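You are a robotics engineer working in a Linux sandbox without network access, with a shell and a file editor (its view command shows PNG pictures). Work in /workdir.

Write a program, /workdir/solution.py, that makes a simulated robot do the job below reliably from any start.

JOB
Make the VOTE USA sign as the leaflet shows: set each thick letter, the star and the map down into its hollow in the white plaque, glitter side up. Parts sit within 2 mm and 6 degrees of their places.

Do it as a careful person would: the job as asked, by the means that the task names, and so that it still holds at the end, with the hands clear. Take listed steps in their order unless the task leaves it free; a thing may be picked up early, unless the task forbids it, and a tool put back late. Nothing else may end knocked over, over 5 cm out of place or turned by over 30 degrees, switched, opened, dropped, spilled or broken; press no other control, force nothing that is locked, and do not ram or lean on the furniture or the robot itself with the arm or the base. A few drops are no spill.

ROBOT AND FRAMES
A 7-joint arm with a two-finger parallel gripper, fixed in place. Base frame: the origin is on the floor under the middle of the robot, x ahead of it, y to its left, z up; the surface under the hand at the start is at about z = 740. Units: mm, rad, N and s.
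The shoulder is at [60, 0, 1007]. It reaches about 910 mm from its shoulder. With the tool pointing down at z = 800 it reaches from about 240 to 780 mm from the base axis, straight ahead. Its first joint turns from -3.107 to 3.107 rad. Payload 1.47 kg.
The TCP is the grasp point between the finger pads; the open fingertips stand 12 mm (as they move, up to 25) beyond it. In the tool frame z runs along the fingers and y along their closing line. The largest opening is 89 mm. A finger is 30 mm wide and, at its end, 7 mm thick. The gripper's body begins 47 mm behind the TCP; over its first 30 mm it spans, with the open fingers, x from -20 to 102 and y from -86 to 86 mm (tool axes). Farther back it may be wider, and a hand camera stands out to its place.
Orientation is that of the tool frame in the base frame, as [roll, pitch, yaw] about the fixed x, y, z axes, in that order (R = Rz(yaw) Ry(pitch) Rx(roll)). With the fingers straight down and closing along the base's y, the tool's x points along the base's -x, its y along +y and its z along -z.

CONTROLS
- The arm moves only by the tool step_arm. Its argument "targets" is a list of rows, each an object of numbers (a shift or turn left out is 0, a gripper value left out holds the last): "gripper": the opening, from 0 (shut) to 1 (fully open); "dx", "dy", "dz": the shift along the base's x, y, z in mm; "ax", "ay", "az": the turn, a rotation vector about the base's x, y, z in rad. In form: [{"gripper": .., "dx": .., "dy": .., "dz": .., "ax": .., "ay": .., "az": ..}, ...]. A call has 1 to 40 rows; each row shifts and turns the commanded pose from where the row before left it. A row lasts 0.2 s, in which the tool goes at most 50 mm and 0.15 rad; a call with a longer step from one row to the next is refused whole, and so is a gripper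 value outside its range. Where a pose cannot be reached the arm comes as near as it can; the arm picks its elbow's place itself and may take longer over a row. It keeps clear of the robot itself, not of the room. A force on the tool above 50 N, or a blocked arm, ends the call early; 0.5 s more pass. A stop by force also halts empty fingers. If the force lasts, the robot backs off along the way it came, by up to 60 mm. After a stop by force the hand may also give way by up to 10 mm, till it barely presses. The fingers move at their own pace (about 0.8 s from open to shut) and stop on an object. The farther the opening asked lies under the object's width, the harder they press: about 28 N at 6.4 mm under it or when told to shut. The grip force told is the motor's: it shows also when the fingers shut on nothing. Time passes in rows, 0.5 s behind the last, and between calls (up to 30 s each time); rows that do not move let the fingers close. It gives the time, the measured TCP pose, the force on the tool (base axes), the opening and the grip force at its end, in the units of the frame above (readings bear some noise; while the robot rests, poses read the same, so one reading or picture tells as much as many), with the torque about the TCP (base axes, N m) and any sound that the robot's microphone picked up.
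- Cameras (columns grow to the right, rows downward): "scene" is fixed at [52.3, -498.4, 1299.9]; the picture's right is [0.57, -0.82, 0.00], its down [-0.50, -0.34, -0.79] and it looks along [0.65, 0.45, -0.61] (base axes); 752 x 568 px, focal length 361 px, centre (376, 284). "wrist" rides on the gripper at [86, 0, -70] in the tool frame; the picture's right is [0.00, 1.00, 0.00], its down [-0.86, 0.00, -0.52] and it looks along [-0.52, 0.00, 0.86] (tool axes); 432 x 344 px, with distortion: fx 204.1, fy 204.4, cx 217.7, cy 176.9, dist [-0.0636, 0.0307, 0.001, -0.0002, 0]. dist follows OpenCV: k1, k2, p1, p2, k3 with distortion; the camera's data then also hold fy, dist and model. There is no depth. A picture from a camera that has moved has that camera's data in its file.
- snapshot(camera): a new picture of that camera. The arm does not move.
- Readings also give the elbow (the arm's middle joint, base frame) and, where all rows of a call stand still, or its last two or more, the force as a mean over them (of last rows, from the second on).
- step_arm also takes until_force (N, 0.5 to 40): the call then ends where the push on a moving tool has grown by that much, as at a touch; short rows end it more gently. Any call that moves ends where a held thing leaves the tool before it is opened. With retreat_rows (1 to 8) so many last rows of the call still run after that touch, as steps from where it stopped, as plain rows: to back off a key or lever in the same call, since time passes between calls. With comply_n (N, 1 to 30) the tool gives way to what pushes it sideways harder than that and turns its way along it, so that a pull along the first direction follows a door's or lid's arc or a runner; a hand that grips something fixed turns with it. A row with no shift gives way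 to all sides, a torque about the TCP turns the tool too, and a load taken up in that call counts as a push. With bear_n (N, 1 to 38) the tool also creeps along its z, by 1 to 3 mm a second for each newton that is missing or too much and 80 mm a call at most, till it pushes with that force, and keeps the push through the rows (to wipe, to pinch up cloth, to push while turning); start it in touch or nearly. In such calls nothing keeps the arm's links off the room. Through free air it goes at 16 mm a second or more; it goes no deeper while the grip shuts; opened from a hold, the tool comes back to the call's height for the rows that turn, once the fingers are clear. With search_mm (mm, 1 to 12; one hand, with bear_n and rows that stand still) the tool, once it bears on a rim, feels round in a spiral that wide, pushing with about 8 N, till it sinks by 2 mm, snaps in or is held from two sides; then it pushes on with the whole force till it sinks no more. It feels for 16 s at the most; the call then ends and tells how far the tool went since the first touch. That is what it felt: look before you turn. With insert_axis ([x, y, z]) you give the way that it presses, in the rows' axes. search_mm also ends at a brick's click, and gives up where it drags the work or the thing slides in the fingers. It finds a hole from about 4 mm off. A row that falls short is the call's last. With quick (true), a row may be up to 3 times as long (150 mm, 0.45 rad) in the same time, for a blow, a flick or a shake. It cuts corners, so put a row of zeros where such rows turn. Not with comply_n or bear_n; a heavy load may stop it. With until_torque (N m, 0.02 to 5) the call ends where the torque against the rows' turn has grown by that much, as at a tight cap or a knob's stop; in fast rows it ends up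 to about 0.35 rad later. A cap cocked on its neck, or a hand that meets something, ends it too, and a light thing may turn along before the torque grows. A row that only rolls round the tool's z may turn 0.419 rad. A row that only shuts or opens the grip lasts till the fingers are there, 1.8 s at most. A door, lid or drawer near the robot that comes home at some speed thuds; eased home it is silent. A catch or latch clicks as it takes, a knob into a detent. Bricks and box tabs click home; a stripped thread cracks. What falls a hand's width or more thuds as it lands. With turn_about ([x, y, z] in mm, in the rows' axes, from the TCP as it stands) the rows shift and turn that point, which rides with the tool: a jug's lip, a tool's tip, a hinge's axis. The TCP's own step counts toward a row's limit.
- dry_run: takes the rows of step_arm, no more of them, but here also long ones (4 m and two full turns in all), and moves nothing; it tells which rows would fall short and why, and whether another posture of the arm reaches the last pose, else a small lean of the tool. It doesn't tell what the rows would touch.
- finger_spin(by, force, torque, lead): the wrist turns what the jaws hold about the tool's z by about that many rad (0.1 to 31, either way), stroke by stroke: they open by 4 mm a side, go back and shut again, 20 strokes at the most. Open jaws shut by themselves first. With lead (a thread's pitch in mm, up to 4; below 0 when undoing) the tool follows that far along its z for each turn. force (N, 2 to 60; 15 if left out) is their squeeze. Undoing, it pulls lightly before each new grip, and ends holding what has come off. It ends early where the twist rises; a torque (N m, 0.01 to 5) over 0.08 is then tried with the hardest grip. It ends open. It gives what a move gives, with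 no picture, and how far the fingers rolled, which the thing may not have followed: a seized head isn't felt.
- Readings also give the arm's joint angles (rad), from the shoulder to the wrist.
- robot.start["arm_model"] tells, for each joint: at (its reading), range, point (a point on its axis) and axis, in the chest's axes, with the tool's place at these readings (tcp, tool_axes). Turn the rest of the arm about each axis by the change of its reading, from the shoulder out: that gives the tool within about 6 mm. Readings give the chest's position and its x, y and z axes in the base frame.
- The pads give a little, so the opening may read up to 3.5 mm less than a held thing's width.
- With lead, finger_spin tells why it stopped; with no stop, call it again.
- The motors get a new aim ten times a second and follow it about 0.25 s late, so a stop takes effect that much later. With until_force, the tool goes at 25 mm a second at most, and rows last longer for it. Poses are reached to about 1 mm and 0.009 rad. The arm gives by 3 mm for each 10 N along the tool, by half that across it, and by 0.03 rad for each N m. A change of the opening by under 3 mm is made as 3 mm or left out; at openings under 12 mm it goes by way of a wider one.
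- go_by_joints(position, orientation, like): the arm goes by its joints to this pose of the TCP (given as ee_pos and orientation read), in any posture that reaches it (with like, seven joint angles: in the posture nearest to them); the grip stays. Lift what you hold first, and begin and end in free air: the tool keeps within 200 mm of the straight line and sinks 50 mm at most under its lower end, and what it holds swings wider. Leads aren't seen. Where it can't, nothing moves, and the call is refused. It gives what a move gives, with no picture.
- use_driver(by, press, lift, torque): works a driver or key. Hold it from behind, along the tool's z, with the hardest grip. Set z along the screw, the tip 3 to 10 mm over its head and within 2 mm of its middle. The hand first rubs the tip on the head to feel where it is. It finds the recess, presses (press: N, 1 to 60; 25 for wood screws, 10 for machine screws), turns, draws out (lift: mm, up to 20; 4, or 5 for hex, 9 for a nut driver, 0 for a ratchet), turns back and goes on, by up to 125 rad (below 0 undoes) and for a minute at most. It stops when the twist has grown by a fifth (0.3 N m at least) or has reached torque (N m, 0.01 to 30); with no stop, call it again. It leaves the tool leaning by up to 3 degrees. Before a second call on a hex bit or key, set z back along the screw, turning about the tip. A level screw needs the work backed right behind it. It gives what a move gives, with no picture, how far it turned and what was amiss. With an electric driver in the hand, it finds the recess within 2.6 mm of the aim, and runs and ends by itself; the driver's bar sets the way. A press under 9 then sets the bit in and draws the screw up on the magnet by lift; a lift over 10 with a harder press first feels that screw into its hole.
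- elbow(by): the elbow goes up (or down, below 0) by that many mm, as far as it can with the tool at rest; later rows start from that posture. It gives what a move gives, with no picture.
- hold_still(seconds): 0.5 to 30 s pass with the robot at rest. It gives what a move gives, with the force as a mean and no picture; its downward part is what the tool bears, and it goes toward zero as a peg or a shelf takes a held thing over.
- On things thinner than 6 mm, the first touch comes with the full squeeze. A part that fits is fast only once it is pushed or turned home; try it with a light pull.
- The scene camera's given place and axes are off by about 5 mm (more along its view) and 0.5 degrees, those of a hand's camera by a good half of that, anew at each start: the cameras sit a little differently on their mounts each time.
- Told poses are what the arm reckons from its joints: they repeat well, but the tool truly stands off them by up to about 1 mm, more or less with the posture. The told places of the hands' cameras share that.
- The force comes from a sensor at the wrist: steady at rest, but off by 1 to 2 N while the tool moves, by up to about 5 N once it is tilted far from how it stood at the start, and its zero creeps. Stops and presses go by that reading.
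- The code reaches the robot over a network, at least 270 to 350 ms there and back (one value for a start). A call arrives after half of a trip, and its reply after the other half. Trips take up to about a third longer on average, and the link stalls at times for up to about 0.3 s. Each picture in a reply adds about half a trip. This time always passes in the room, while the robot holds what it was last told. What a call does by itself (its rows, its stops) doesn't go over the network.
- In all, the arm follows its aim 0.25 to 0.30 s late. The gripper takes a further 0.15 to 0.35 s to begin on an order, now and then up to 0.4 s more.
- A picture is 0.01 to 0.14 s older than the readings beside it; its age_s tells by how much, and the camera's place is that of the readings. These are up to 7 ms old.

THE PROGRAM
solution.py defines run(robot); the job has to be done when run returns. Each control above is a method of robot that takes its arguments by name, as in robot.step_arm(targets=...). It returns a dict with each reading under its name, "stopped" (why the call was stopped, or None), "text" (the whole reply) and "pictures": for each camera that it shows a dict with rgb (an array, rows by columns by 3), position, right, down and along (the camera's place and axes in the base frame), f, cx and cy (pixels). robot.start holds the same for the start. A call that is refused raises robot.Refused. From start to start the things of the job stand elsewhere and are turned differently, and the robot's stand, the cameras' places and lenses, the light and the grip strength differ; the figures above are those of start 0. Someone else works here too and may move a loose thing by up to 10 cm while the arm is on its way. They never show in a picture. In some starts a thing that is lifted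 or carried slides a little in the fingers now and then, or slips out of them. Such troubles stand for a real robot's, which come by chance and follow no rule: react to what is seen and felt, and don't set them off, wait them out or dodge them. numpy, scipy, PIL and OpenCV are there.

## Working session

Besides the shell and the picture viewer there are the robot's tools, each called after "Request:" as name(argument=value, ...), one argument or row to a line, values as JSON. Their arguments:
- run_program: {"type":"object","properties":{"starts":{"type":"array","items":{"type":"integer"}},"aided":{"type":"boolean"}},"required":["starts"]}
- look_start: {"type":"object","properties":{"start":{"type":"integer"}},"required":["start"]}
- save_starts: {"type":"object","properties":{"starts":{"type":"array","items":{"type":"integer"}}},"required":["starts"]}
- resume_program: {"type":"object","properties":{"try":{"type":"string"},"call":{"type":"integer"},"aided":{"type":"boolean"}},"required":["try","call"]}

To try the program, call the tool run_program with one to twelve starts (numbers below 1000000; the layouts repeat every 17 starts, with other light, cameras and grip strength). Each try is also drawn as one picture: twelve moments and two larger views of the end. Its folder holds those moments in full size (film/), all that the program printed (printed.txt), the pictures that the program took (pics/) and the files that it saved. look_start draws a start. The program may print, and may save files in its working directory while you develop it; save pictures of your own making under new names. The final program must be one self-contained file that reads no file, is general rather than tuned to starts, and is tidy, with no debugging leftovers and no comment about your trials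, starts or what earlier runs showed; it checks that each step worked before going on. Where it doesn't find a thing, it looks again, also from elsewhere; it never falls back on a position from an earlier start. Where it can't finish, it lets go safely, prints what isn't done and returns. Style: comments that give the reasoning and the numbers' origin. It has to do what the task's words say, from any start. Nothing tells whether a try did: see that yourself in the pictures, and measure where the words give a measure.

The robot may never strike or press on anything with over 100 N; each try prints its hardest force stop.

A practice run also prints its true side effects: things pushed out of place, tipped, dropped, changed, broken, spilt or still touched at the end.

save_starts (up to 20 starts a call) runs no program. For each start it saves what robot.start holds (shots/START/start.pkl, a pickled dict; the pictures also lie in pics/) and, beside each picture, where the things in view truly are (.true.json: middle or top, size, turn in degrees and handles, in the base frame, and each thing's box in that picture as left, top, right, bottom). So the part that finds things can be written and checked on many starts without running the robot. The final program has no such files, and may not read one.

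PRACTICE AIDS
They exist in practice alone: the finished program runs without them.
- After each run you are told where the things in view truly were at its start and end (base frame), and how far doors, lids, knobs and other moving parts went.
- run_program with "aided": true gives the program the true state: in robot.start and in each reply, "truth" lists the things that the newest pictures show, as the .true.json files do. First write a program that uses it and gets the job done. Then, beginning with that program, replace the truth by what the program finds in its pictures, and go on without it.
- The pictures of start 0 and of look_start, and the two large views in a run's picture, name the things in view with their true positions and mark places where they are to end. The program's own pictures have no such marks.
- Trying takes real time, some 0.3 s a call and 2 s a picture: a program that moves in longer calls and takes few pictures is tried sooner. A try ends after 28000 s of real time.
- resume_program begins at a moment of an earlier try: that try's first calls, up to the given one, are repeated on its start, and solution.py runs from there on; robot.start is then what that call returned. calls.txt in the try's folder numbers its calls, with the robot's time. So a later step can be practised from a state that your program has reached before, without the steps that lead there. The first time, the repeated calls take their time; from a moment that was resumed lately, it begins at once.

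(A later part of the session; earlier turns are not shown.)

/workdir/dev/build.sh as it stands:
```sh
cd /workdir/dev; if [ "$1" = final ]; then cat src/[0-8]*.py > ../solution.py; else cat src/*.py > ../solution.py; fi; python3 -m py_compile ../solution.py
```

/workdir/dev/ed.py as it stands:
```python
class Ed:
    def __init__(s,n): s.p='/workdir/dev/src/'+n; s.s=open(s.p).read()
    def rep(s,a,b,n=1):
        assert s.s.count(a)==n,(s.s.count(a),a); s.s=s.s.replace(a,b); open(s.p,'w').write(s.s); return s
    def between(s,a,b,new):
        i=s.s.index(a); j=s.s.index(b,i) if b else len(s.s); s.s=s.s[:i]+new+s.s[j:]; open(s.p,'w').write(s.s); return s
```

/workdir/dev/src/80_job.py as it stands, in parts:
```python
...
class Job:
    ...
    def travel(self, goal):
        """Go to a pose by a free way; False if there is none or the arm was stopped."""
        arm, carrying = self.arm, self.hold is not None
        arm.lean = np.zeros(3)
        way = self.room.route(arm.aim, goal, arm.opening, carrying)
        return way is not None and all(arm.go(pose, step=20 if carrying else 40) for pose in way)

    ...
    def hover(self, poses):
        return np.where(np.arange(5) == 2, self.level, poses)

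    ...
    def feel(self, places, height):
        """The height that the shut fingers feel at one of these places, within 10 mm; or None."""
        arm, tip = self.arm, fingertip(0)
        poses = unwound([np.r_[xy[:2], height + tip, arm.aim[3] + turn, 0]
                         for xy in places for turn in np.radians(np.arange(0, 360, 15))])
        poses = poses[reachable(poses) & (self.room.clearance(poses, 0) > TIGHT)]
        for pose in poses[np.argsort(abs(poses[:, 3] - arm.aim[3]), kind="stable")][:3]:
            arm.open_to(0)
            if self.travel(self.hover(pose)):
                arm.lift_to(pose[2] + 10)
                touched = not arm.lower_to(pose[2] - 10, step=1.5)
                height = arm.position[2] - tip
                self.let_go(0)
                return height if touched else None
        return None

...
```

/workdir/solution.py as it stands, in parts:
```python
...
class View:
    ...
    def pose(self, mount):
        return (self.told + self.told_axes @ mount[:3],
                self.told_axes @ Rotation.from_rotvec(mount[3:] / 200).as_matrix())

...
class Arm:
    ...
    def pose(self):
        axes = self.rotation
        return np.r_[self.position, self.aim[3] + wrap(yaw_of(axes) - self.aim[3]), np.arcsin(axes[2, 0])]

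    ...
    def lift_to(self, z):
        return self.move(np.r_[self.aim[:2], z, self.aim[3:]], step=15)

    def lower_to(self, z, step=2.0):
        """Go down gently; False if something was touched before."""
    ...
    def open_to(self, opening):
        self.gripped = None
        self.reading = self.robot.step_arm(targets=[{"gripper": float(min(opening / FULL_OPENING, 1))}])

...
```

Request:
run_program(
  starts=[303,412,413,414,415,416,417,418],
  aided=true,
)

```text
start 303: the program ran to its end; ended at 436 s after 217 calls; force stops 0; side effects: none; picture: runs/047_start303/film.png
truly, at the start (base frame, mm): sign plaque middle [421.0, -9.0, 749.0], turned -93.0 degrees; thick v letter middle [337.0, -350.0, 748.0], turned -55.0 degrees; thick o letter middle [361.0, -227.0, 748.0], turned -86.0 degrees; thick t letter middle [446.0, -281.0, 748.0], turned 133.0 degrees; thick e letter middle [577.0, -365.0, 748.0], turned 154.0 degrees; thick u letter middle [453.0, -185.0, 748.0], turned 122.0 degrees; thick s letter middle [322.0, -426.0, 748.0], turned -28.0 degrees; thick a letter middle [294.0, -192.0, 748.0], turned -107.0 degrees; thick red star middle [489.0, -383.0, 748.0], turned -45.0 degrees; thick glitter map inlay middle [290.0, -88.0, 748.0], turned 11.0 degrees; sign leaflet middle [644.0, -103.0, 873.0], turned -92.0 degrees; thumb nut middle [340.0, 291.0, 746.0], turned -90.0 degrees; clamp frame middle [455.0, 340.0, 757.0], turned -88.0 degrees; frame rest middle [455.0, 340.0, 746.0], turned -90.0 degrees; thumb nut middle [320.0, 349.0, 746.0], turned -90.0 degrees
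truly, at the end (base frame, mm): sign plaque middle [421.0, -9.0, 749.0], turned -93.0 degrees; thick v letter middle [337.0, -350.0, 748.0], turned -55.0 degrees; thick o letter middle [361.0, -227.0, 748.0], turned -86.0 degrees; thick t letter middle [446.0, -281.0, 748.0], turned 133.0 degrees; thick e letter middle [577.0, -365.0, 748.0], turned 154.0 degrees; thick u letter middle [453.0, -185.0, 748.0], turned 122.0 degrees; thick s letter middle [322.0, -426.0, 748.0], turned -28.0 degrees; thick a letter middle [294.0, -192.0, 748.0], turned -107.0 degrees; thick red star middle [455.0, -378.0, 757.0], turned 149.0 degrees; thick glitter map inlay middle [290.0, -88.0, 748.0], turned 11.0 degrees; sign leaflet middle [644.0, -103.0, 873.0], turned -92.0 degrees
Traceback (most recent call last):
  File "solution.py", line 2217, in run
    try: _run(robot)
         ~~~~^^^^^^^
  File "solution.py", line 2131, in run
    job.work()
    ~~~~~~~~^^
  File "solution.py", line 2257, in work
    if part not in self.seated: self.place(part)
                                ~~~~~~~~~~^^^^^^
  File "solution.py", line 2086, in place
    if not self.rescue(fallen):
           ~~~~~~~~~~~^^^^^^^^
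  File "solution.py", line 2179, in g
    r=f(self,*a,**k)
  File "solution.py", line 2042, in rescue
    if views and self.fetch(part, views, centre, ruled_out):
                 ~~~~~~~~~~^^^^^^^^^^^^^^^^^^^^^^^^^^^^^^^^
  File "solution.py", line 2017, in fetch
    hull = Shape(cv2.convexHull(points[:, :2].copy())[:, 0])
                 ~~~~~~~~~~~~~~^^^^^^^^^^^^^^^^^^^^^^
cv2.error: OpenCV(4.12.0) /io/opencv/modules/imgproc/src/convhull.cpp:143: error: (-215:Assertion failed) total >= 0 && (depth == CV_32F || depth == CV_32S) in function 'convexHull'

start 412: the program ran to its end; ended at 846 s after 417 calls; force stops 0; side effects: none; picture: runs/047_start412/film.png
truly, at the start (base frame, mm): sign plaque middle [294.0, 409.0, 749.0], turned -45.0 degrees; thick v letter middle [652.0, 171.0, 748.0], turned -132.0 degrees; thick o letter middle [364.0, 129.0, 748.0], turned -69.0 degrees; thick t letter middle [404.0, 227.0, 748.0], turned 68.0 degrees; thick e letter middle [503.0, 67.0, 748.0], turned -146.0 degrees; thick u letter middle [537.0, 233.0, 748.0], turned -34.0 degrees; thick s letter middle [169.0, 339.0, 748.0], turned -62.0 degrees; thick a letter middle [282.0, 230.0, 748.0], turned -19.0 degrees; thick red star middle [727.0, 290.0, 748.0], turned 73.0 degrees; thick glitter map inlay middle [497.0, 162.0, 748.0], turned -40.0 degrees; sign leaflet middle [432.0, 531.0, 873.0], turned -46.0 degrees
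truly, at the end (base frame, mm): sign plaque middle [294.0, 409.0, 749.0], turned -45.0 degrees; thick v letter middle [652.0, 171.0, 748.0], turned -132.0 degrees; thick o letter middle [364.0, 129.0, 748.0], turned -69.0 degrees; thick t letter middle [404.0, 227.0, 748.0], turned 68.0 degrees; thick e letter middle [503.0, 67.0, 748.0], turned -146.0 degrees; thick u letter middle [537.0, 233.0, 748.0], turned -34.0 degrees; thick s letter middle [169.0, 339.0, 748.0], turned -62.0 degrees; thick a letter middle [282.0, 230.0, 748.0], turned -19.0 degrees; thick red star middle [385.0, 362.0, 760.0], turned -117.0 degrees; thick glitter map inlay middle [326.0, 332.0, 760.0], turned -45.0 degrees; sign leaflet middle [432.0, 531.0, 873.0], turned -46.0 degrees; thumb nut middle [-1.0, 552.0, 746.0], turned -45.0 degrees; clamp frame middle [46.0, 668.0, 757.0], turned -43.0 degrees; frame rest middle [46.0, 668.0, 746.0], turned -45.0 degrees; thumb nut middle [-56.0, 579.0, 746.0], turned -45.0 degrees
Not in the plaque: V, O, T, E, U, S, A

start 413: the program ran to its end; ended at 1045 s after 501 calls; force stops 0; side effects: none; picture: runs/047_start413/film.png
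truly, at the start (base frame, mm): sign plaque middle [178.0, 378.0, 749.0], turned -53.0 degrees; thick v letter middle [553.0, 123.0, 748.0], turned -68.0 degrees; thick o letter middle [470.0, 169.0, 748.0], turned -128.0 degrees; thick t letter middle [659.0, 260.0, 748.0], turned -70.0 degrees; thick e letter middle [680.0, 343.0, 748.0], turned -150.0 degrees; thick u letter middle [386.0, 326.0, 748.0], turned 37.0 degrees; thick s letter middle [641.0, 176.0, 748.0], turned -139.0 degrees; thick a letter middle [431.0, 284.0, 748.0], turned -132.0 degrees; thick red star middle [443.0, 81.0, 748.0], turned -117.0 degrees; thick glitter map inlay middle [386.0, 199.0, 748.0], turned -40.0 degrees; sign leaflet middle [447.0, 509.0, 873.0], turned -44.0 degrees
truly, at the end (base frame, mm): sign plaque middle [178.0, 378.0, 749.0], turned -53.0 degrees; thick v letter middle [553.0, 123.0, 748.0], turned -68.0 degrees; thick t letter middle [659.0, 260.0, 748.0], turned -70.0 degrees; thick u letter middle [386.0, 326.0, 748.0], turned 37.0 degrees; thick s letter middle [641.0, 176.0, 748.0], turned -139.0 degrees; thick red star middle [262.0, 319.0, 760.0], turned -124.0 degrees; thick glitter map inlay middle [199.0, 298.0, 760.0], turned -52.0 degrees; thumb nut middle [-1.0, 552.0, 746.0], turned -45.0 degrees; clamp frame middle [46.0, 668.0, 757.0], turned -43.0 degrees; thumb nut middle [-56.0, 579.0, 746.0], turned -45.0 degrees; frame rest middle [46.0, 668.0, 746.0], turned -45.0 degrees; sign leaflet middle [447.0, 509.0, 873.0], turned -44.0 degrees; thumb nut middle [-83.0, 634.0, 746.0], turned -45.0 degrees
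Not in the plaque: V, O, T, E, U, S, A

start 414: the program ran to its end; ended at 507 s after 257 calls; force stops 0; side effects: none; picture: runs/047_start414/film.png
truly, at the start (base frame, mm): sign plaque middle [413.0, 354.0, 749.0], turned 37.0 degrees; thick v letter middle [534.0, 233.0, 748.0], turned -107.0 degrees; thick o letter middle [728.0, 18.0, 748.0], turned -73.0 degrees; thick t letter middle [615.0, 166.0, 748.0], turned -148.0 degrees; thick e letter middle [589.0, 87.0, 748.0], turned 10.0 degrees; thick u letter middle [596.0, 272.0, 748.0], turned 161.0 degrees; thick s letter middle [839.0, 165.0, 748.0], turned 125.0 degrees; thick a letter middle [464.0, 153.0, 748.0], turned 164.0 degrees; thick red star middle [769.0, 143.0, 748.0], turned -50.0 degrees; thick glitter map inlay middle [686.0, 127.0, 748.0], turned -56.0 degrees; sign leaflet middle [708.0, 418.0, 873.0], turned -45.0 degrees; thumb nut middle [212.0, 481.0, 746.0], turned -45.0 degrees; clamp frame middle [258.0, 597.0, 757.0], turned -43.0 degrees; frame rest middle [258.0, 597.0, 746.0], turned -45.0 degrees; thumb nut middle [156.0, 508.0, 746.0], turned -45.0 degrees
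truly, at the end (base frame, mm): sign plaque middle [413.0, 354.0, 749.0], turned 37.0 degrees; thick v letter middle [534.0, 233.0, 748.0], turned -107.0 degrees; thick o letter middle [728.0, 18.0, 748.0], turned -73.0 degrees; thick t letter middle [615.0, 166.0, 748.0], turned -148.0 degrees; thick e letter middle [589.0, 87.0, 748.0], turned 10.0 degrees; thick u letter middle [596.0, 272.0, 748.0], turned 161.0 degrees; thick s letter middle [839.0, 165.0, 748.0], turned 125.0 degrees; thick a letter middle [464.0, 153.0, 748.0], turned 164.0 degrees; thick red star middle [374.0, 488.0, 760.0], turned -136.0 degrees; thick glitter map inlay middle [686.0, 127.0, 748.0], turned -56.0 degrees; thumb nut middle [212.0, 481.0, 746.0], turned -45.0 degrees; clamp frame middle [258.0, 597.0, 757.0], turned -43.0 degrees; frame rest middle [258.0, 597.0, 746.0], turned -45.0 degrees; sign leaflet middle [708.0, 418.0, 873.0], turned -45.0 degrees
Traceback (most recent call last):
  File "solution.py", line 2217, in run
    try: _run(robot)
         ~~~~^^^^^^^
  File "solution.py", line 2131, in run
    job.work()
    ~~~~~~~~^^
  File "solution.py", line 2257, in work
    if part not in self.seated: self.place(part)
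                                ~~~~~~~~~~^^^^^^
  File "solution.py", line 2086, in place
    if not self.rescue(fallen):
           ~~~~~~~~~~~^^^^^^^^
  File "solution.py", line 2179, in g
    r=f(self,*a,**k)
  File "solution.py", line 2042, in rescue
    if views and self.fetch(part, views, centre, ruled_out):
                 ~~~~~~~~~~^^^^^^^^^^^^^^^^^^^^^^^^^^^^^^^^
  File "solution.py", line 2017, in fetch
    hull = Shape(cv2.convexHull(points[:, :2].copy())[:, 0])
                 ~~~~~~~~~~~~~~^^^^^^^^^^^^^^^^^^^^^^
cv2.error: OpenCV(4.12.0) /io/opencv/modules/imgproc/src/convhull.cpp:143: error: (-215:Assertion failed) total >= 0 && (depth == CV_32F || depth == CV_32S) in function 'convexHull'

start 415: the program ran to its end; ended at 671 s after 334 calls; force stops 0; side effects: none; picture: runs/047_start415/film.png
truly, at the start (base frame, mm): sign plaque middle [387.0, 344.0, 749.0], turned -45.0 degrees; thick v letter middle [630.0, -45.0, 748.0], turned 49.0 degrees; thick o letter middle [500.0, 5.0, 748.0], turned -70.0 degrees; thick t letter middle [615.0, 141.0, 748.0], turned 34.0 degrees; thick e letter middle [563.0, -71.0, 748.0], turned -70.0 degrees; thick u letter middle [804.0, 148.0, 748.0], turned 6.0 degrees; thick s letter middle [376.0, 132.0, 748.0], turned -25.0 degrees; thick a letter middle [525.0, 203.0, 748.0], turned -36.0 degrees; thick red star middle [656.0, 16.0, 748.0], turned 136.0 degrees; thick glitter map inlay middle [569.0, 60.0, 748.0], turned -53.0 degrees
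truly, at the end (base frame, mm): sign plaque middle [337.0, 403.0, 749.0], turned -45.0 degrees; thick v letter middle [630.0, -45.0, 748.0], turned 49.0 degrees; thick o letter middle [500.0, 5.0, 748.0], turned -70.0 degrees; thick t letter middle [615.0, 141.0, 748.0], turned 34.0 degrees; thick e letter middle [563.0, -71.0, 748.0], turned -70.0 degrees; thick s letter middle [376.0, 132.0, 748.0], turned -25.0 degrees; thick a letter middle [525.0, 203.0, 748.0], turned -36.0 degrees; thick red star middle [424.0, 359.0, 760.0], turned 27.0 degrees; thick glitter map inlay middle [368.0, 326.0, 760.0], turned -45.0 degrees; clamp frame middle [152.0, 562.0, 757.0], turned -43.0 degrees; frame rest middle [152.0, 562.0, 746.0], turned -45.0 degrees; thumb nut middle [105.0, 446.0, 746.0], turned -45.0 degrees; thumb nut middle [50.0, 473.0, 746.0], turned -45.0 degrees; sign leaflet middle [602.0, 382.0, 873.0], turned -45.0 degrees; thumb nut middle [23.0, 528.0, 746.0], turned -45.0 degrees; thumb nut middle [-32.0, 555.0, 746.0], turned -45.0 degrees
Not in the plaque: V, O, T, E, U, S, A

start 416: the program ran to its end; ended at 277 s after 142 calls; force stops 0; side effects: none; picture: runs/047_start416/film.png
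truly, at the start (base frame, mm): sign plaque middle [302.0, 364.0, 749.0], turned 141.0 degrees; thick v letter middle [649.0, 25.0, 748.0], turned 74.0 degrees; thick o letter middle [515.0, 171.0, 748.0], turned -22.0 degrees; thick t letter middle [722.0, 91.0, 748.0], turned 131.0 degrees; thick e letter middle [580.0, -37.0, 748.0], turned -41.0 degrees; thick u letter middle [653.0, 157.0, 748.0], turned 20.0 degrees; thick s letter middle [481.0, 29.0, 748.0], turned -109.0 degrees; thick a letter middle [272.0, 184.0, 748.0], turned -163.0 degrees; thick red star middle [402.0, 189.0, 748.0], turned 82.0 degrees; thick glitter map inlay middle [568.0, 72.0, 748.0], turned -138.0 degrees; sign leaflet middle [551.0, 411.0, 873.0], turned -45.0 degrees; thumb nut middle [105.0, 446.0, 746.0], turned -45.0 degrees; clamp frame middle [152.0, 562.0, 757.0], turned -43.0 degrees; frame rest middle [152.0, 562.0, 746.0], turned -45.0 degrees; thumb nut middle [50.0, 473.0, 746.0], turned -45.0 degrees
truly, at the end (base frame, mm): sign plaque middle [302.0, 364.0, 749.0], turned 141.0 degrees; thick v letter middle [649.0, 25.0, 748.0], turned 74.0 degrees; thick o letter middle [515.0, 171.0, 748.0], turned -22.0 degrees; thick t letter middle [722.0, 91.0, 748.0], turned 131.0 degrees; thick e letter middle [580.0, -37.0, 748.0], turned -41.0 degrees; thick u letter middle [653.0, 157.0, 748.0], turned 20.0 degrees; thick s letter middle [481.0, 29.0, 748.0], turned -109.0 degrees; thick a letter middle [272.0, 184.0, 748.0], turned -163.0 degrees; thick red star middle [417.0, 177.0, 760.0], turned -137.0 degrees; thick glitter map inlay middle [568.0, 72.0, 748.0], turned -138.0 degrees; sign leaflet middle [551.0, 411.0, 873.0], turned -45.0 degrees
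Traceback (most recent call last):
  File "solution.py", line 2217, in run
    try: _run(robot)
         ~~~~^^^^^^^
  File "solution.py", line 2131, in run
    job.work()
    ~~~~~~~~^^
  File "solution.py", line 2257, in work
    if part not in self.seated: self.place(part)
                                ~~~~~~~~~~^^^^^^
  File "solution.py", line 2086, in place
    if not self.rescue(fallen):
           ~~~~~~~~~~~^^^^^^^^
  File "solution.py", line 2179, in g
    r=f(self,*a,**k)
  File "solution.py", line 2042, in rescue
    if views and self.fetch(part, views, centre, ruled_out):
                 ~~~~~~~~~~^^^^^^^^^^^^^^^^^^^^^^^^^^^^^^^^
  File "solution.py", line 2017, in fetch
    hull = Shape(cv2.convexHull(points[:, :2].copy())[:, 0])
                 ~~~~~~~~~~~~~~^^^^^^^^^^^^^^^^^^^^^^
cv2.error: OpenCV(4.12.0) /io/opencv/modules/imgproc/src/convhull.cpp:143: error: (-215:Assertion failed) total >= 0 && (depth == CV_32F || depth == CV_32S) in function 'convexHull'

start 417: the program ran to its end; ended at 1156 s after 512 calls; force stops 0; side effects: none; picture: runs/047_start417/film.png
truly, at the start (base frame, mm): sign plaque middle [463.0, 365.0, 749.0], turned -31.0 degrees; thick v letter middle [787.0, 33.0, 748.0], turned 108.0 degrees; thick o letter middle [643.0, 12.0, 748.0], turned -6.0 degrees; thick t letter middle [866.0, 123.0, 748.0], turned 27.0 degrees; thick e letter middle [575.0, 64.0, 748.0], turned -122.0 degrees; thick u letter middle [660.0, 217.0, 748.0], turned 142.0 degrees; thick s letter middle [470.0, 163.0, 748.0], turned 120.0 degrees; thick a letter middle [633.0, 149.0, 748.0], turned -101.0 degrees; thick red star middle [716.0, 91.0, 748.0], turned -129.0 degrees; thick glitter map inlay middle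 [757.0, 163.0, 748.0], turned -49.0 degrees; thumb nut middle [212.0, 481.0, 746.0], turned -45.0 degrees; thumb nut middle [156.0, 508.0, 746.0], turned -45.0 degrees; clamp frame middle [258.0, 597.0, 757.0], turned -43.0 degrees; frame rest middle [258.0, 597.0, 746.0], turned -45.0 degrees; thumb nut middle [130.0, 564.0, 746.0], turned -45.0 degrees; thumb nut middle [74.0, 590.0, 746.0], turned -45.0 degrees
truly, at the end (base frame, mm): sign plaque middle [463.0, 365.0, 749.0], turned -31.0 degrees; thick v letter middle [787.0, 33.0, 748.0], turned 108.0 degrees; thick o letter middle [643.0, 12.0, 748.0], turned -6.0 degrees; thick t letter middle [866.0, 123.0, 748.0], turned 27.0 degrees; thick e letter middle [575.0, 64.0, 748.0], turned -122.0 degrees; thick u letter middle [660.0, 217.0, 748.0], turned 142.0 degrees; thick s letter middle [470.0, 163.0, 748.0], turned 120.0 degrees; thick a letter middle [633.0, 149.0, 748.0], turned -101.0 degrees; thick red star middle [560.0, 340.0, 760.0], turned -175.0 degrees; thick glitter map inlay middle [511.0, 298.0, 760.0], turned -31.0 degrees; thumb nut middle [212.0, 481.0, 746.0], turned -45.0 degrees; clamp frame middle [258.0, 597.0, 757.0], turned -43.0 degrees; frame rest middle [258.0, 597.0, 746.0], turned -45.0 degrees; thumb nut middle [156.0, 508.0, 746.0], turned -45.0 degrees; sign leaflet middle [731.0, 395.0, 873.0], turned -44.0 degrees; thumb nut middle [130.0, 564.0, 746.0], turned -45.0 degrees
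Not in the plaque: V, O, T, E, U, S, A

start 418: the program ran to its end; ended at 1079 s after 507 calls; force stops 0; side effects: none; picture: runs/047_start418/film.png
truly, at the start (base frame, mm): sign plaque middle [368.0, 403.0, 749.0], turned -45.0 degrees; thick v letter middle [627.0, 88.0, 748.0], turned 129.0 degrees; thick o letter middle [370.0, 199.0, 748.0], turned -16.0 degrees; thick t letter middle [512.0, 228.0, 748.0], turned 122.0 degrees; thick e letter middle [539.0, 2.0, 748.0], turned -13.0 degrees; thick u letter middle [603.0, 202.0, 748.0], turned -151.0 degrees; thick s letter middle [482.0, 164.0, 748.0], turned 17.0 degrees; thick a letter middle [764.0, 311.0, 748.0], turned -38.0 degrees; thick red star middle [684.0, 169.0, 748.0], turned 30.0 degrees; thick glitter map inlay middle [560.0, 119.0, 748.0], turned -120.0 degrees; sign leaflet middle [566.0, 488.0, 873.0], turned -45.0 degrees
truly, at the end (base frame, mm): sign plaque middle [368.0, 403.0, 749.0], turned -45.0 degrees; thick v letter middle [627.0, 88.0, 748.0], turned 129.0 degrees; thick o letter middle [370.0, 199.0, 748.0], turned -16.0 degrees; thick t letter middle [512.0, 228.0, 748.0], turned 122.0 degrees; thick e letter middle [539.0, 2.0, 748.0], turned -13.0 degrees; thick u letter middle [603.0, 202.0, 748.0], turned -151.0 degrees; thick s letter middle [482.0, 164.0, 748.0], turned 17.0 degrees; thick red star middle [458.0, 359.0, 760.0], turned -45.0 degrees; thick glitter map inlay middle [399.0, 327.0, 760.0], turned -45.0 degrees; sign leaflet middle [566.0, 488.0, 873.0], turned -45.0 degrees; thumb nut middle [70.0, 552.0, 746.0], turned -45.0 degrees; clamp frame middle [117.0, 668.0, 757.0], turned -43.0 degrees; frame rest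 middle [117.0, 668.0, 746.0], turned -45.0 degrees; thumb nut middle [15.0, 579.0, 746.0], turned -45.0 degrees; thumb nut middle [-12.0, 634.0, 746.0], turned -45.0 degrees
Not in the plaque: V, O, T, E, U, S, A
```

```bash
cd /workdir/dev; cat > /tmp/e.py <<'E'
from ed import Ed
Ed('80_job.py').rep("cv2.convexHull(points[:, :2].copy())","cv2.convexHull(np.float32(points[:, :2]))")
E
PYTHONPATH=. python3 /tmp/e.py; cd ../runs; for r in 047_start41[23578]; do echo == $r; grep -E "DROP|BODY.* 25 |FINAL|face_down|SLIP|turn_up|rescue|catch.*False|STOP" $r/notes.txt | grep -v '#' | cut -c1-130; done
```

```text
== 047_start412
   17 STOP UNTWIST [ 1.54 -0.19 -0.47  2.   -0.09  1.31 -2.33] [ 1.07 -0.16 -0.03  2.   -0.01  1.31  0.01] [-0.2  0.5  0.1 -2.4 -0
  229 STOP lower_to/attempt/place [ 0.63 -0.88 10.67  0.   -0.01] [-0.1, 0.3, -0.1] 44.4 stopped in row 34: the force on the tool 
  255 DROP star flip
  272    rescue star True
  276    fit is_star_face_down star [ 67.52   0.38 -21.56] -2.0 0.84
  281    fit is_star_face_down star [35.43 53.18 21.64] -2.0 0.54
  283    fit is_star_face_down star [ 15.31 -18.36  23.25] -2.0 0.7
  286    fit is_star_face_down star [ 34.96 -52.65  -6.67] -2.0 0.94
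  291    fit is_star_face_down star [ 34.27 -53.12 -96.75] -2.0 0.67
  296    fit is_star_face_down star [  34.57  -53.14 -156.64] -2.0 0.68
  296    is_star_face_down True
  327 STOP lower_to/turn_up/attempt [ 0.1  -0.2  10.17 -0.    0.  ] [0.0, 0.5, -0.5] 44.4 stopped in row 33: the force on the tool
  331    turn_up star True
  395 BODY star 25 5 ([88.0, 483.0, 760.0], 90) -> [ 88. 485. 759.] 91 s0.28
  427 STOP lower_to/turn_up/fetch [ 0.39 -0.3  30.07 -0.   -0.01] [0.1, 0.0, 0.0] 16.1 stopped in row 24: the force on the tool ch
  445    turn_up star True
  445    rescue star True
  468    rescue star True
  472    fit is_star_face_down star [  67.11    0.18 -107.99] -2.0 0.75
  472    is_star_face_down False
  494 SLIP star lower_to/insert/attempt [383.1  366.9  794.1    2.37  -0.01] 31.5 stopped in row 8: the held thing left the tool; 
  515    rescue star True
  592 STOP lower_to/attempt/place [ 0.9  -0.4  21.87 -0.    0.  ] [-0.2, -0.2, 0.8] 41.6 stopped in row 27: the force on the tool 
  596 DROP map stand
  677 BODY map 25 5 ([453.0, 150.0, 762.0], 90) -> [452. 150. 762.] 91 s0.34
  710 STOP lower_to/turn_up/fetch [ 2.18 -2.14 45.67  0.01 -0.01] [-0.3, -0.3, 0.4] 16.1 stopped in row 16: the force on the tool 
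  725    turn_up map True
  725    rescue map True
  740    rescue map True
  842 FINAL [('red star', 760.0, 0), ('glitter m', 760.0, 0)]
== 047_start413
   17 STOP UNTWIST [ 1.6  -0.17 -0.31  2.   -0.06  1.31 -2.35] [ 1.23 -0.16  0.03  2.    0.01  1.31 -0.01] [-0.1 -0.3  0.3 -2.4 -0
  240 STOP lower_to/attempt/place [-0.1  -0.4  11.97  0.   -0.  ] [-0.5, 0.8, -1.0] 44.4 stopped in row 33: the force on the tool 
  270 DROP star flip
  297    rescue star True
  301    fit is_star_face_down star [66.77 -0.63 64.21] -2.0 0.91
  304    fit is_star_face_down star [22.29 37.4  64.  ] -2.0 0.66
  306    fit is_star_face_down star [ 22.53 -38.26  64.44] -2.0 0.6
  309    fit is_star_face_down star [ 33.78 -53.52  19.44] -2.0 0.79
  315    fit is_star_face_down star [ 33.21 -52.47 -70.53] -2.0 0.71
  318    fit is_star_face_down star [  61.31  -43.79 -116.05] -2.0 0.68
  318    is_star_face_down True
  358 STOP lower_to/turn_up/attempt [ 0.65 -0.04  9.87  0.   -0.01] [0.7, -1.2, -0.8] 44.4 stopped in row 34: the force on the too
  362    turn_up star True
  432 BODY star 25 5 ([471.0, 79.0, 757.0], 90) -> [472.  79. 759.] 88 s0.30
  462 STOP lower_to/turn_up/fetch [-0.46 -1.17 31.77 -0.   -0.  ] [-0.2, 0.2, -0.1] 16.0 stopped in row 23: the force on the tool 
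  479    turn_up star True
  479    rescue star True
  495    rescue star True
  499    fit is_star_face_down star [67.4  -0.26 76.6 ] -2.0 1.0
  499    is_star_face_down False
  749 STOP lower_to/attempt/place [-0.9   0.1  22.17  0.    0.  ] [-0.2, 0.4, -1.0] 41.6 stopped in row 27: the force on the tool 
  752 DROP map stand
  763 STOP UNTWIST [ 1.03 -0.18  0.22  2.01  0.04  1.3  -1.23] [ 1.18 -0.17  0.08  2.    0.01  1.31 -0.02] [ 0.6  -0.3   0.1  -1.1
  841 BODY map 25 5 ([363.0, 230.0, 762.0], 90) -> [363. 230. 762.] 89 s0.30
  874 STOP lower_to/turn_up/fetch [ 1.83  0.44 45.37 -0.    0.  ] [0.1, -0.2, -0.9] 16.0 stopped in row 17: the force on the tool 
  890    turn_up map True
  890    rescue map True
  966 SLIP map lift_to/lift/catch [331.3  215.9  831.2    0.63  -0.  ] 26.4 stopped in row 5: the held thing left the tool; the co
  984    rescue map True
 1041 FINAL [('red star', 760.0, 0), ('glitter m', 760.0, 0)]
== 047_start415
   18 STOP UNTWIST [ 1.44 -0.2  -0.59  2.   -0.11  1.31 -2.3 ] [ 0.79 -0.16  0.01  2.    0.    1.31 -0.  ] [ 0.6  0.   0.3 -2.4 -0
  283 SLIP star go/travel/set_down [471.6 145.  809.5   1.4  -0. ] 16.0 stopped in row 12: the held thing left the tool; the comma
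  312    rescue star True
  316    fit is_star_face_down star [ 67.28   0.63 -25.44] -2.0 0.93
  316    is_star_face_down False
  439 STOP lower_to/attempt/place [ 0.2  -0.1  20.27  0.   -0.  ] [1.3, 1.1, 0.1] 41.6 stopped in row 29: the force on the tool ch
  465 DROP map flip
  547 BODY map 25 5 ([497.0, 88.0, 762.0], 90) -> [497.  87. 762.] 89 s0.30
  576 STOP lower_to/turn_up/fetch [-2.17 -0.33 46.57 -0.01 -0.01] [-0.1, -0.4, 0.7] 16.0 stopped in row 16: the force on the tool 
  592    turn_up map True
  592    rescue map True
  611    rescue map True
  666 FINAL [('red star', 760.0, 0), ('glitter m', 760.0, 0)]
== 047_start417
  194 STOP lower_to/attempt/place [-0.6  -0.49  8.87 -0.   -0.01] [-0.1, -3.0, 0.2] 44.9 stopped in row 36: the force on the tool 
  198 DROP star stand
  260 BODY star 25 5 ([556.0, 180.0, 757.0], 90) -> [555. 179. 759.] 90 s0.32
  293 STOP lower_to/turn_up/fetch [ 0.5  -0.1  29.47  0.    0.  ] [0.0, 0.7, 1.2] 16.0 stopped in row 23: the force on the tool ch
  312    turn_up star True
  312    rescue star True
  325    rescue star True
  329    fit is_star_face_down star [67.76  0.99 68.48] -2.0 1.0
  329    is_star_face_down False
  460 STOP lower_to/attempt/place [ 0.2   0.   21.27 -0.    0.  ] [-0.6, 1.1, 0.6] 41.6 stopped in row 30: the force on the tool c
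  487 DROP map flip
  562    catch map map False
  605 BODY map 25 5 ([726.0, 141.0, 748.0], 180) -> [726. 140. 748.] 179 s0.71
  660 STOP lower_to/turn_up/fetch [-0.3   0.4  21.67  0.    0.  ] [-0.3, 0.9, 0.7] 40.4 stopped in row 28: the force on the tool c
  664    turn_up map True
  664    rescue map True
  758 BODY map 25 5 ([742.0, 114.0, 771.0], 90) -> [742. 113. 771.] 90 s0.37
  785 STOP lower_to/turn_up/fetch [ 0.6  -0.06 55.07  0.    0.  ] [0.7, 0.0, 2.0] 16.0 stopped in row 12: the force on the tool ch
  791 STOP go/travel/push_over [ 0.44 -0.23 -0.03  0.    0.  ] [0.9, 0.3, 1.4] 0.0 stopped in row 2: the held thing left the tool;
  792    turn_up map True
  792    rescue map True
  879 BODY map 25 5 ([696.0, 70.0, 748.0], 180) -> [695.  69. 748.] 180 s0.69
  928 STOP lower_to/turn_up/fetch [ 1.   -0.2  12.67 -0.    0.  ] [0.2, -2.2, 1.5] 65.3 stopped in row 33: the force on the tool c
  931    turn_up map True
  931    rescue map True
 1016 BODY map 25 5 ([727.0, 135.0, 761.0], 90) -> [726. 133. 761.] 90 s0.35
 1058 STOP lower_to/turn_up/fetch [ 0.57 -0.24 33.37  0.    0.  ] [0.5, -0.1, 1.4] 16.0 stopped in row 22: the force on the tool c
 1074    turn_up map True
 1074    rescue map True
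 1090    rescue map True
 1152 FINAL [('red star', 760.0, 0), ('glitter m', 760.0, 0)]
== 047_start418
  202 STOP lower_to/attempt/place [ 0.26  0.74 10.27 -0.   -0.  ] [-0.2, -0.3, 0.7] 44.4 stopped in row 35: the force on the tool 
  206 DROP star stand
  271 BODY star 25 5 ([172.0, 482.0, 760.0], 90) -> [172. 480. 759.] 88 s0.38
  302 STOP lower_to/turn_up/fetch [-0.97  1.1  29.27 -0.01  0.  ] [-0.1, -0.2, 1.2] 16.0 stopped in row 24: the force on the tool 
  320    turn_up star True
  320    rescue star True
  340    rescue star True
  392    rescue star True
  491    fit is_star_face_down star [65.82  0.58 61.25] -2.0 0.93
  496    fit is_star_face_down star [22.02 37.51 60.87] -2.0 0.5
  499    fit is_star_face_down star [ 21.86 -36.74  61.4 ] -2.0 0.73
  504    fit is_star_face_down star [ 32.85 -52.54  16.3 ] -2.0 0.89
  511    fit is_star_face_down star [ 33.51 -52.11 -73.66] -2.0 0.7
  516    fit is_star_face_down star [  33.15  -52.33 -133.98] -2.0 0.65
  516    is_star_face_down True
  548 STOP lower_to/turn_up/attempt [ 0.1   0.    6.57 -0.    0.  ] [0.0, -0.4, 1.0] 44.4 stopped in row 35: the force on the tool
  552    turn_up star True
  622 BODY star 25 5 ([162.0, 483.0, 761.0], 90) -> [163. 483. 759.] 92 s0.39
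  659 STOP lower_to/turn_up/fetch [ 0.3   0.5  31.37 -0.    0.  ] [-0.4, 0.0, 1.2] 16.0 stopped in row 23: the force on the tool c
  679    turn_up star True
  679    rescue star True
  705    rescue star True
  710    fit is_star_face_down star [  66.59    0.91 -107.23] -2.0 0.75
  710    is_star_face_down False
  848 STOP lower_to/attempt/place [ 0.1   0.5  21.67 -0.   -0.  ] [-0.2, 0.3, 1.4] 41.6 stopped in row 27: the force on the tool c
  874 DROP map flip
  952 BODY map 25 5 ([173.0, 503.0, 762.0], 90) -> [173. 503. 762.] 90 s0.36
  979 STOP lower_to/turn_up/fetch [ 0.73  0.4  45.37 -0.    0.  ] [-0.4, 0.1, 1.1] 16.0 stopped in row 16: the force on the tool c
  995    turn_up map True
  995    rescue map True
 1012    rescue map True
 1075 FINAL [('red star', 760.0, 0), ('glitter m', 760.0, 0)]
```

```bash
cd /workdir/dev; cat > /tmp/e.py <<'E'
from ed import Ed
e=Ed('80_job.py')
e.rep('''        arm.open_to(0)
        if self.travel(self.hover(pose)) and arm.lower_to(pose[2]):
''','''        arm.lift_to(max(self.level, pose[2] + 20))  # the map may stand higher than the hand travels
        arm.open_to(0)
        if self.travel(np.r_[pose[:2], arm.aim[2], pose[3:]]) and arm.lower_to(pose[2]):
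''')
E
PYTHONPATH=. python3 /tmp/e.py; cat src/*.py paletest2.py > ../solution.py
```

```text
(no output)
```

Request:
run_program(
  starts=[303,414,416],
  aided=true,
)

```text
start 303: the program ran to its end; ended at 712 s after 364 calls; force stops 0; side effects: none; picture: runs/048_start303/film.png
truly, at the start (base frame, mm): sign plaque middle [421.0, -9.0, 749.0], turned -93.0 degrees; thick v letter middle [337.0, -350.0, 748.0], turned -55.0 degrees; thick o letter middle [361.0, -227.0, 748.0], turned -86.0 degrees; thick t letter middle [446.0, -281.0, 748.0], turned 133.0 degrees; thick e letter middle [577.0, -365.0, 748.0], turned 154.0 degrees; thick u letter middle [453.0, -185.0, 748.0], turned 122.0 degrees; thick s letter middle [322.0, -426.0, 748.0], turned -28.0 degrees; thick a letter middle [294.0, -192.0, 748.0], turned -107.0 degrees; thick red star middle [489.0, -383.0, 748.0], turned -45.0 degrees; thick glitter map inlay middle [290.0, -88.0, 748.0], turned 11.0 degrees; sign leaflet middle [644.0, -103.0, 873.0], turned -92.0 degrees; thumb nut middle [340.0, 291.0, 746.0], turned -90.0 degrees; clamp frame middle [455.0, 340.0, 757.0], turned -88.0 degrees; frame rest middle [455.0, 340.0, 746.0], turned -90.0 degrees; thumb nut middle [320.0, 349.0, 746.0], turned -90.0 degrees
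truly, at the end (base frame, mm): sign plaque middle [421.0, -9.0, 749.0], turned -93.0 degrees; thick v letter middle [337.0, -350.0, 748.0], turned -55.0 degrees; thick o letter middle [361.0, -227.0, 748.0], turned -86.0 degrees; thick t letter middle [446.0, -281.0, 748.0], turned 133.0 degrees; thick e letter middle [577.0, -365.0, 748.0], turned 154.0 degrees; thick u letter middle [453.0, -185.0, 748.0], turned 122.0 degrees; thick s letter middle [322.0, -426.0, 748.0], turned -28.0 degrees; thick a letter middle [294.0, -192.0, 748.0], turned -107.0 degrees; thick red star middle [445.0, -104.0, 760.0], turned 51.0 degrees; thick glitter map inlay middle [386.0, -83.0, 760.0], turned -93.0 degrees; sign leaflet middle [644.0, -103.0, 873.0], turned -92.0 degrees; thumb nut middle [340.0, 291.0, 746.0], turned -90.0 degrees; clamp frame middle [455.0, 340.0, 757.0], turned -88.0 degrees; frame rest middle [455.0, 340.0, 746.0], turned -90.0 degrees; thumb nut middle [320.0, 349.0, 746.0], turned -90.0 degrees; thumb nut middle [340.0, 407.0, 746.0], turned -90.0 degrees
Not in the plaque: V, O, T, E, U, S, A

start 414: the program ran to its end; ended at 381 s after 196 calls; force stops 0; side effects: none; picture: runs/048_start414/film.png
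truly, at the start (base frame, mm): sign plaque middle [413.0, 354.0, 749.0], turned 37.0 degrees; thick v letter middle [534.0, 233.0, 748.0], turned -107.0 degrees; thick o letter middle [728.0, 18.0, 748.0], turned -73.0 degrees; thick t letter middle [615.0, 166.0, 748.0], turned -148.0 degrees; thick e letter middle [589.0, 87.0, 748.0], turned 10.0 degrees; thick u letter middle [596.0, 272.0, 748.0], turned 161.0 degrees; thick s letter middle [839.0, 165.0, 748.0], turned 125.0 degrees; thick a letter middle [464.0, 153.0, 748.0], turned 164.0 degrees; thick red star middle [769.0, 143.0, 748.0], turned -50.0 degrees; thick glitter map inlay middle [686.0, 127.0, 748.0], turned -56.0 degrees; sign leaflet middle [708.0, 418.0, 873.0], turned -45.0 degrees; thumb nut middle [212.0, 481.0, 746.0], turned -45.0 degrees; clamp frame middle [258.0, 597.0, 757.0], turned -43.0 degrees; frame rest middle [258.0, 597.0, 746.0], turned -45.0 degrees; thumb nut middle [156.0, 508.0, 746.0], turned -45.0 degrees
truly, at the end (base frame, mm): sign plaque middle [413.0, 354.0, 749.0], turned 37.0 degrees; thick v letter middle [534.0, 233.0, 748.0], turned -107.0 degrees; thick o letter middle [728.0, 18.0, 748.0], turned -73.0 degrees; thick t letter middle [615.0, 166.0, 748.0], turned -148.0 degrees; thick e letter middle [589.0, 87.0, 748.0], turned 10.0 degrees; thick u letter middle [596.0, 272.0, 748.0], turned 161.0 degrees; thick s letter middle [839.0, 165.0, 748.0], turned 125.0 degrees; thick a letter middle [464.0, 153.0, 748.0], turned 164.0 degrees; thick red star middle [374.0, 488.0, 757.0], turned 43.0 degrees; thick glitter map inlay middle [686.0, 127.0, 748.0], turned -56.0 degrees; thumb nut middle [212.0, 481.0, 746.0], turned -45.0 degrees; clamp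 frame middle [258.0, 597.0, 757.0], turned -43.0 degrees; frame rest middle [258.0, 597.0, 746.0], turned -45.0 degrees; sign leaflet middle [708.0, 418.0, 873.0], turned -45.0 degrees
Traceback (most recent call last):
  File "solution.py", line 2218, in run
    try: _run(robot)
         ~~~~^^^^^^^
  File "solution.py", line 2132, in run
    job.work()
    ~~~~~~~~^^
  File "solution.py", line 2258, in work
    if part not in self.seated: self.place(part)
                                ~~~~~~~~~~^^^^^^
  File "solution.py", line 2087, in place
    if not self.rescue(fallen):
           ~~~~~~~~~~~^^^^^^^^
  File "solution.py", line 2180, in g
    r=f(self,*a,**k)
  File "solution.py", line 2043, in rescue
    if views and self.fetch(part, views, centre, ruled_out):
                 ~~~~~~~~~~^^^^^^^^^^^^^^^^^^^^^^^^^^^^^^^^
  File "solution.py", line 2018, in fetch
    hull = Shape(cv2.convexHull(np.float32(points[:, :2]))[:, 0])
                 ~~~~~~~~~~~~~~^^^^^^^^^^^^^^^^^^^^^^^^^^^
cv2.error: OpenCV(4.12.0) /io/opencv/modules/imgproc/src/convhull.cpp:143: error: (-215:Assertion failed) total >= 0 && (depth == CV_32F || depth == CV_32S) in function 'convexHull'

start 416: the program ran to its end; ended at 265 s after 136 calls; force stops 0; side effects: none; picture: runs/048_start416/film.png
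truly, at the start (base frame, mm): sign plaque middle [302.0, 364.0, 749.0], turned 141.0 degrees; thick v letter middle [649.0, 25.0, 748.0], turned 74.0 degrees; thick o letter middle [515.0, 171.0, 748.0], turned -22.0 degrees; thick t letter middle [722.0, 91.0, 748.0], turned 131.0 degrees; thick e letter middle [580.0, -37.0, 748.0], turned -41.0 degrees; thick u letter middle [653.0, 157.0, 748.0], turned 20.0 degrees; thick s letter middle [481.0, 29.0, 748.0], turned -109.0 degrees; thick a letter middle [272.0, 184.0, 748.0], turned -163.0 degrees; thick red star middle [402.0, 189.0, 748.0], turned 82.0 degrees; thick glitter map inlay middle [568.0, 72.0, 748.0], turned -138.0 degrees; sign leaflet middle [551.0, 411.0, 873.0], turned -45.0 degrees; thumb nut middle [105.0, 446.0, 746.0], turned -45.0 degrees; clamp frame middle [152.0, 562.0, 757.0], turned -43.0 degrees; frame rest middle [152.0, 562.0, 746.0], turned -45.0 degrees; thumb nut middle [50.0, 473.0, 746.0], turned -45.0 degrees
truly, at the end (base frame, mm): sign plaque middle [302.0, 364.0, 749.0], turned 141.0 degrees; thick v letter middle [649.0, 25.0, 748.0], turned 74.0 degrees; thick o letter middle [515.0, 171.0, 748.0], turned -22.0 degrees; thick t letter middle [722.0, 91.0, 748.0], turned 131.0 degrees; thick e letter middle [580.0, -37.0, 748.0], turned -41.0 degrees; thick u letter middle [653.0, 157.0, 748.0], turned 20.0 degrees; thick s letter middle [481.0, 29.0, 748.0], turned -109.0 degrees; thick a letter middle [272.0, 184.0, 748.0], turned -163.0 degrees; thick red star middle [420.0, 180.0, 760.0], turned -137.0 degrees; thick glitter map inlay middle [568.0, 72.0, 748.0], turned -138.0 degrees; sign leaflet middle [551.0, 411.0, 873.0], turned -45.0 degrees
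Traceback (most recent call last):
  File "solution.py", line 2218, in run
    try: _run(robot)
         ~~~~^^^^^^^
  File "solution.py", line 2132, in run
    job.work()
    ~~~~~~~~^^
  File "solution.py", line 2258, in work
    if part not in self.seated: self.place(part)
                                ~~~~~~~~~~^^^^^^
  File "solution.py", line 2087, in place
    if not self.rescue(fallen):
           ~~~~~~~~~~~^^^^^^^^
  File "solution.py", line 2180, in g
    r=f(self,*a,**k)
  File "solution.py", line 2043, in rescue
    if views and self.fetch(part, views, centre, ruled_out):
                 ~~~~~~~~~~^^^^^^^^^^^^^^^^^^^^^^^^^^^^^^^^
  File "solution.py", line 2018, in fetch
    hull = Shape(cv2.convexHull(np.float32(points[:, :2]))[:, 0])
                 ~~~~~~~~~~~~~~^^^^^^^^^^^^^^^^^^^^^^^^^^^
cv2.error: OpenCV(4.12.0) /io/opencv/modules/imgproc/src/convhull.cpp:143: error: (-215:Assertion failed) total >= 0 && (depth == CV_32F || depth == CV_32S) in function 'convexHull'
```

```bash
cd /workdir/runs; for r in 048_*; do echo == $r; grep -E "DROP|BODY.* 25 |FINAL|face_down [TF]|SLIP|turn_up [sm]|rescue [sm]|catch.*False|Error" $r/notes.txt | grep -v '#' | cut -c1-100; done; sh ../dev/build.sh
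```

```text
== 048_start303
  252 DROP star flip
  268    rescue star True
  301    is_star_face_down True
  355    turn_up star True
  428 BODY star 25 5 ([451.0, -377.0, 757.0], 90) -> [ 453. -378.  759.] 91 s0.35
  475    turn_up star True
  475    rescue star True
  491    rescue star True
  494    is_star_face_down False
  625 SLIP map go/travel/attempt [ 463.   -382.    832.5     0.26   -0.58] 14.4 stopped in row 7: th
  646    rescue map True
  708 FINAL [('red star', 760.0, 0), ('glitter m', 760.0, 0)]
== 048_start414
  219 DROP star flip
  232    rescue star True
  256    is_star_face_down True
  291    turn_up star True
  345    catch star star False
  381 BODY star 25 5 ([374.0, 488.0, 757.0], 90) -> [373. 487. 759.] 90 s0.34
== 048_start416
  205 DROP star stand
  265 BODY star 25 5 ([420.0, 180.0, 760.0], 90) -> [418. 180. 759.] 89 s0.41
```

```bash
cd /workdir/dev; cat > /tmp/e.py <<'E'
from ed import Ed
Ed('80_job.py').rep("cv2.convexHull(np.float32(points[:, :2]))","cv2.convexHull(np.ascontiguousarray(points[:, :2], np.float32))")
E
PYTHONPATH=. python3 /tmp/e.py; python3 -c "
import numpy as np,cv2
for t in (np.float32,np.float64):
    p=np.random.rand(20,3).astype(t); print(cv2.convexHull(np.ascontiguousarray(p[:, :2], np.float32)).shape)"; cat src/*.py paletest2.py > ../solution.py
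```

```text
(8, 1, 2)
(8, 1, 2)
```

Request:
run_program(
  starts=[414,416,419],
  aided=true,
)

```text
start 414: the program ran to its end; ended at 919 s after 458 calls; force stops 0; side effects: none; picture: runs/049_start414/film.png
truly, at the start (base frame, mm): sign plaque middle [413.0, 354.0, 749.0], turned 37.0 degrees; thick v letter middle [534.0, 233.0, 748.0], turned -107.0 degrees; thick o letter middle [728.0, 18.0, 748.0], turned -73.0 degrees; thick t letter middle [615.0, 166.0, 748.0], turned -148.0 degrees; thick e letter middle [589.0, 87.0, 748.0], turned 10.0 degrees; thick u letter middle [596.0, 272.0, 748.0], turned 161.0 degrees; thick s letter middle [839.0, 165.0, 748.0], turned 125.0 degrees; thick a letter middle [464.0, 153.0, 748.0], turned 164.0 degrees; thick red star middle [769.0, 143.0, 748.0], turned -50.0 degrees; thick glitter map inlay middle [686.0, 127.0, 748.0], turned -56.0 degrees; sign leaflet middle [708.0, 418.0, 873.0], turned -45.0 degrees; thumb nut middle [212.0, 481.0, 746.0], turned -45.0 degrees; clamp frame middle [258.0, 597.0, 757.0], turned -43.0 degrees; frame rest middle [258.0, 597.0, 746.0], turned -45.0 degrees; thumb nut middle [156.0, 508.0, 746.0], turned -45.0 degrees
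truly, at the end (base frame, mm): sign plaque middle [413.0, 354.0, 749.0], turned 37.0 degrees; thick v letter middle [534.0, 233.0, 748.0], turned -107.0 degrees; thick o letter middle [728.0, 18.0, 748.0], turned -73.0 degrees; thick t letter middle [615.0, 166.0, 748.0], turned -148.0 degrees; thick e letter middle [589.0, 87.0, 748.0], turned 10.0 degrees; thick u letter middle [596.0, 272.0, 748.0], turned 161.0 degrees; thick s letter middle [839.0, 165.0, 748.0], turned 125.0 degrees; thick a letter middle [464.0, 153.0, 748.0], turned 164.0 degrees; thick red star middle [473.0, 437.0, 760.0], turned -35.0 degrees; thick glitter map inlay middle [494.0, 374.0, 760.0], turned 37.0 degrees; thumb nut middle [212.0, 481.0, 746.0], turned -45.0 degrees; thumb nut middle [156.0, 508.0, 746.0], turned -45.0 degrees; clamp frame middle [258.0, 597.0, 757.0], turned -43.0 degrees; frame rest middle [258.0, 597.0, 746.0], turned -45.0 degrees; thumb nut middle [130.0, 564.0, 746.0], turned -45.0 degrees; sign leaflet middle [708.0, 418.0, 873.0], turned -45.0 degrees
Not in the plaque: V, O, T, E, U, S, A

start 416: the program ran to its end; ended at 824 s after 411 calls; force stops 0; side effects: none; picture: runs/049_start416/film.png
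truly, at the start (base frame, mm): sign plaque middle [302.0, 364.0, 749.0], turned 141.0 degrees; thick v letter middle [649.0, 25.0, 748.0], turned 74.0 degrees; thick o letter middle [515.0, 171.0, 748.0], turned -22.0 degrees; thick t letter middle [722.0, 91.0, 748.0], turned 131.0 degrees; thick e letter middle [580.0, -37.0, 748.0], turned -41.0 degrees; thick u letter middle [653.0, 157.0, 748.0], turned 20.0 degrees; thick s letter middle [481.0, 29.0, 748.0], turned -109.0 degrees; thick a letter middle [272.0, 184.0, 748.0], turned -163.0 degrees; thick red star middle [402.0, 189.0, 748.0], turned 82.0 degrees; thick glitter map inlay middle [568.0, 72.0, 748.0], turned -138.0 degrees; sign leaflet middle [551.0, 411.0, 873.0], turned -45.0 degrees; thumb nut middle [105.0, 446.0, 746.0], turned -45.0 degrees; clamp frame middle [152.0, 562.0, 757.0], turned -43.0 degrees; frame rest middle [152.0, 562.0, 746.0], turned -45.0 degrees; thumb nut middle [50.0, 473.0, 746.0], turned -45.0 degrees
truly, at the end (base frame, mm): sign plaque middle [302.0, 364.0, 749.0], turned 141.0 degrees; thick v letter middle [649.0, 25.0, 748.0], turned 74.0 degrees; thick o letter middle [515.0, 171.0, 748.0], turned -22.0 degrees; thick t letter middle [722.0, 91.0, 748.0], turned 131.0 degrees; thick u letter middle [653.0, 157.0, 748.0], turned 20.0 degrees; thick s letter middle [481.0, 29.0, 748.0], turned -109.0 degrees; thick a letter middle [272.0, 184.0, 748.0], turned -163.0 degrees; thick red star middle [211.0, 401.0, 760.0], turned -75.0 degrees; thick glitter map inlay middle [263.0, 436.0, 760.0], turned 141.0 degrees; sign leaflet middle [551.0, 411.0, 873.0], turned -45.0 degrees; thumb nut middle [105.0, 446.0, 746.0], turned -45.0 degrees; clamp frame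 middle [152.0, 562.0, 757.0], turned -43.0 degrees; frame rest middle [152.0, 562.0, 746.0], turned -45.0 degrees; thumb nut middle [50.0, 473.0, 746.0], turned -45.0 degrees; thumb nut middle [23.0, 528.0, 746.0], turned -45.0 degrees
Not in the plaque: V, O, T, E, U, S, A

start 419: the program ran to its end; ended at 1184 s after 559 calls; force stops 0; side effects: none; picture: runs/049_start419/film.png
truly, at the start (base frame, mm): sign plaque middle [478.0, 234.0, 749.0], turned -42.0 degrees; thick v letter middle [594.0, 72.0, 748.0], turned 90.0 degrees; thick o letter middle [513.0, -37.0, 748.0], turned -18.0 degrees; thick t letter middle [345.0, 160.0, 748.0], turned -91.0 degrees; thick e letter middle [715.0, -41.0, 748.0], turned -116.0 degrees; thick u letter middle [463.0, 31.0, 748.0], turned -30.0 degrees; thick s letter middle [659.0, 113.0, 748.0], turned -174.0 degrees; thick a letter middle [418.0, 99.0, 748.0], turned 39.0 degrees; thick red star middle [783.0, 101.0, 748.0], turned 9.0 degrees; thick glitter map inlay middle [598.0, -82.0, 748.0], turned 116.0 degrees; sign leaflet middle [603.0, 382.0, 873.0], turned -44.0 degrees; clamp frame middle [187.0, 527.0, 757.0], turned -43.0 degrees; thumb nut middle [141.0, 411.0, 746.0], turned -45.0 degrees; frame rest middle [187.0, 527.0, 746.0], turned -45.0 degrees
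truly, at the end (base frame, mm): sign plaque middle [478.0, 234.0, 749.0], turned -42.0 degrees; thick v letter middle [594.0, 72.0, 748.0], turned 90.0 degrees; thick o letter middle [513.0, -37.0, 748.0], turned -18.0 degrees; thick t letter middle [345.0, 160.0, 748.0], turned -91.0 degrees; thick e letter middle [715.0, -41.0, 748.0], turned -116.0 degrees; thick u letter middle [463.0, 31.0, 748.0], turned -30.0 degrees; thick s letter middle [659.0, 113.0, 748.0], turned -174.0 degrees; thick a letter middle [418.0, 99.0, 748.0], turned 39.0 degrees; thick red star middle [571.0, 193.0, 760.0], turned -114.0 degrees; thick glitter map inlay middle [514.0, 160.0, 760.0], turned -41.0 degrees; sign leaflet middle [603.0, 382.0, 873.0], turned -44.0 degrees
Not in the plaque: V, O, T, E, U, S, A
```

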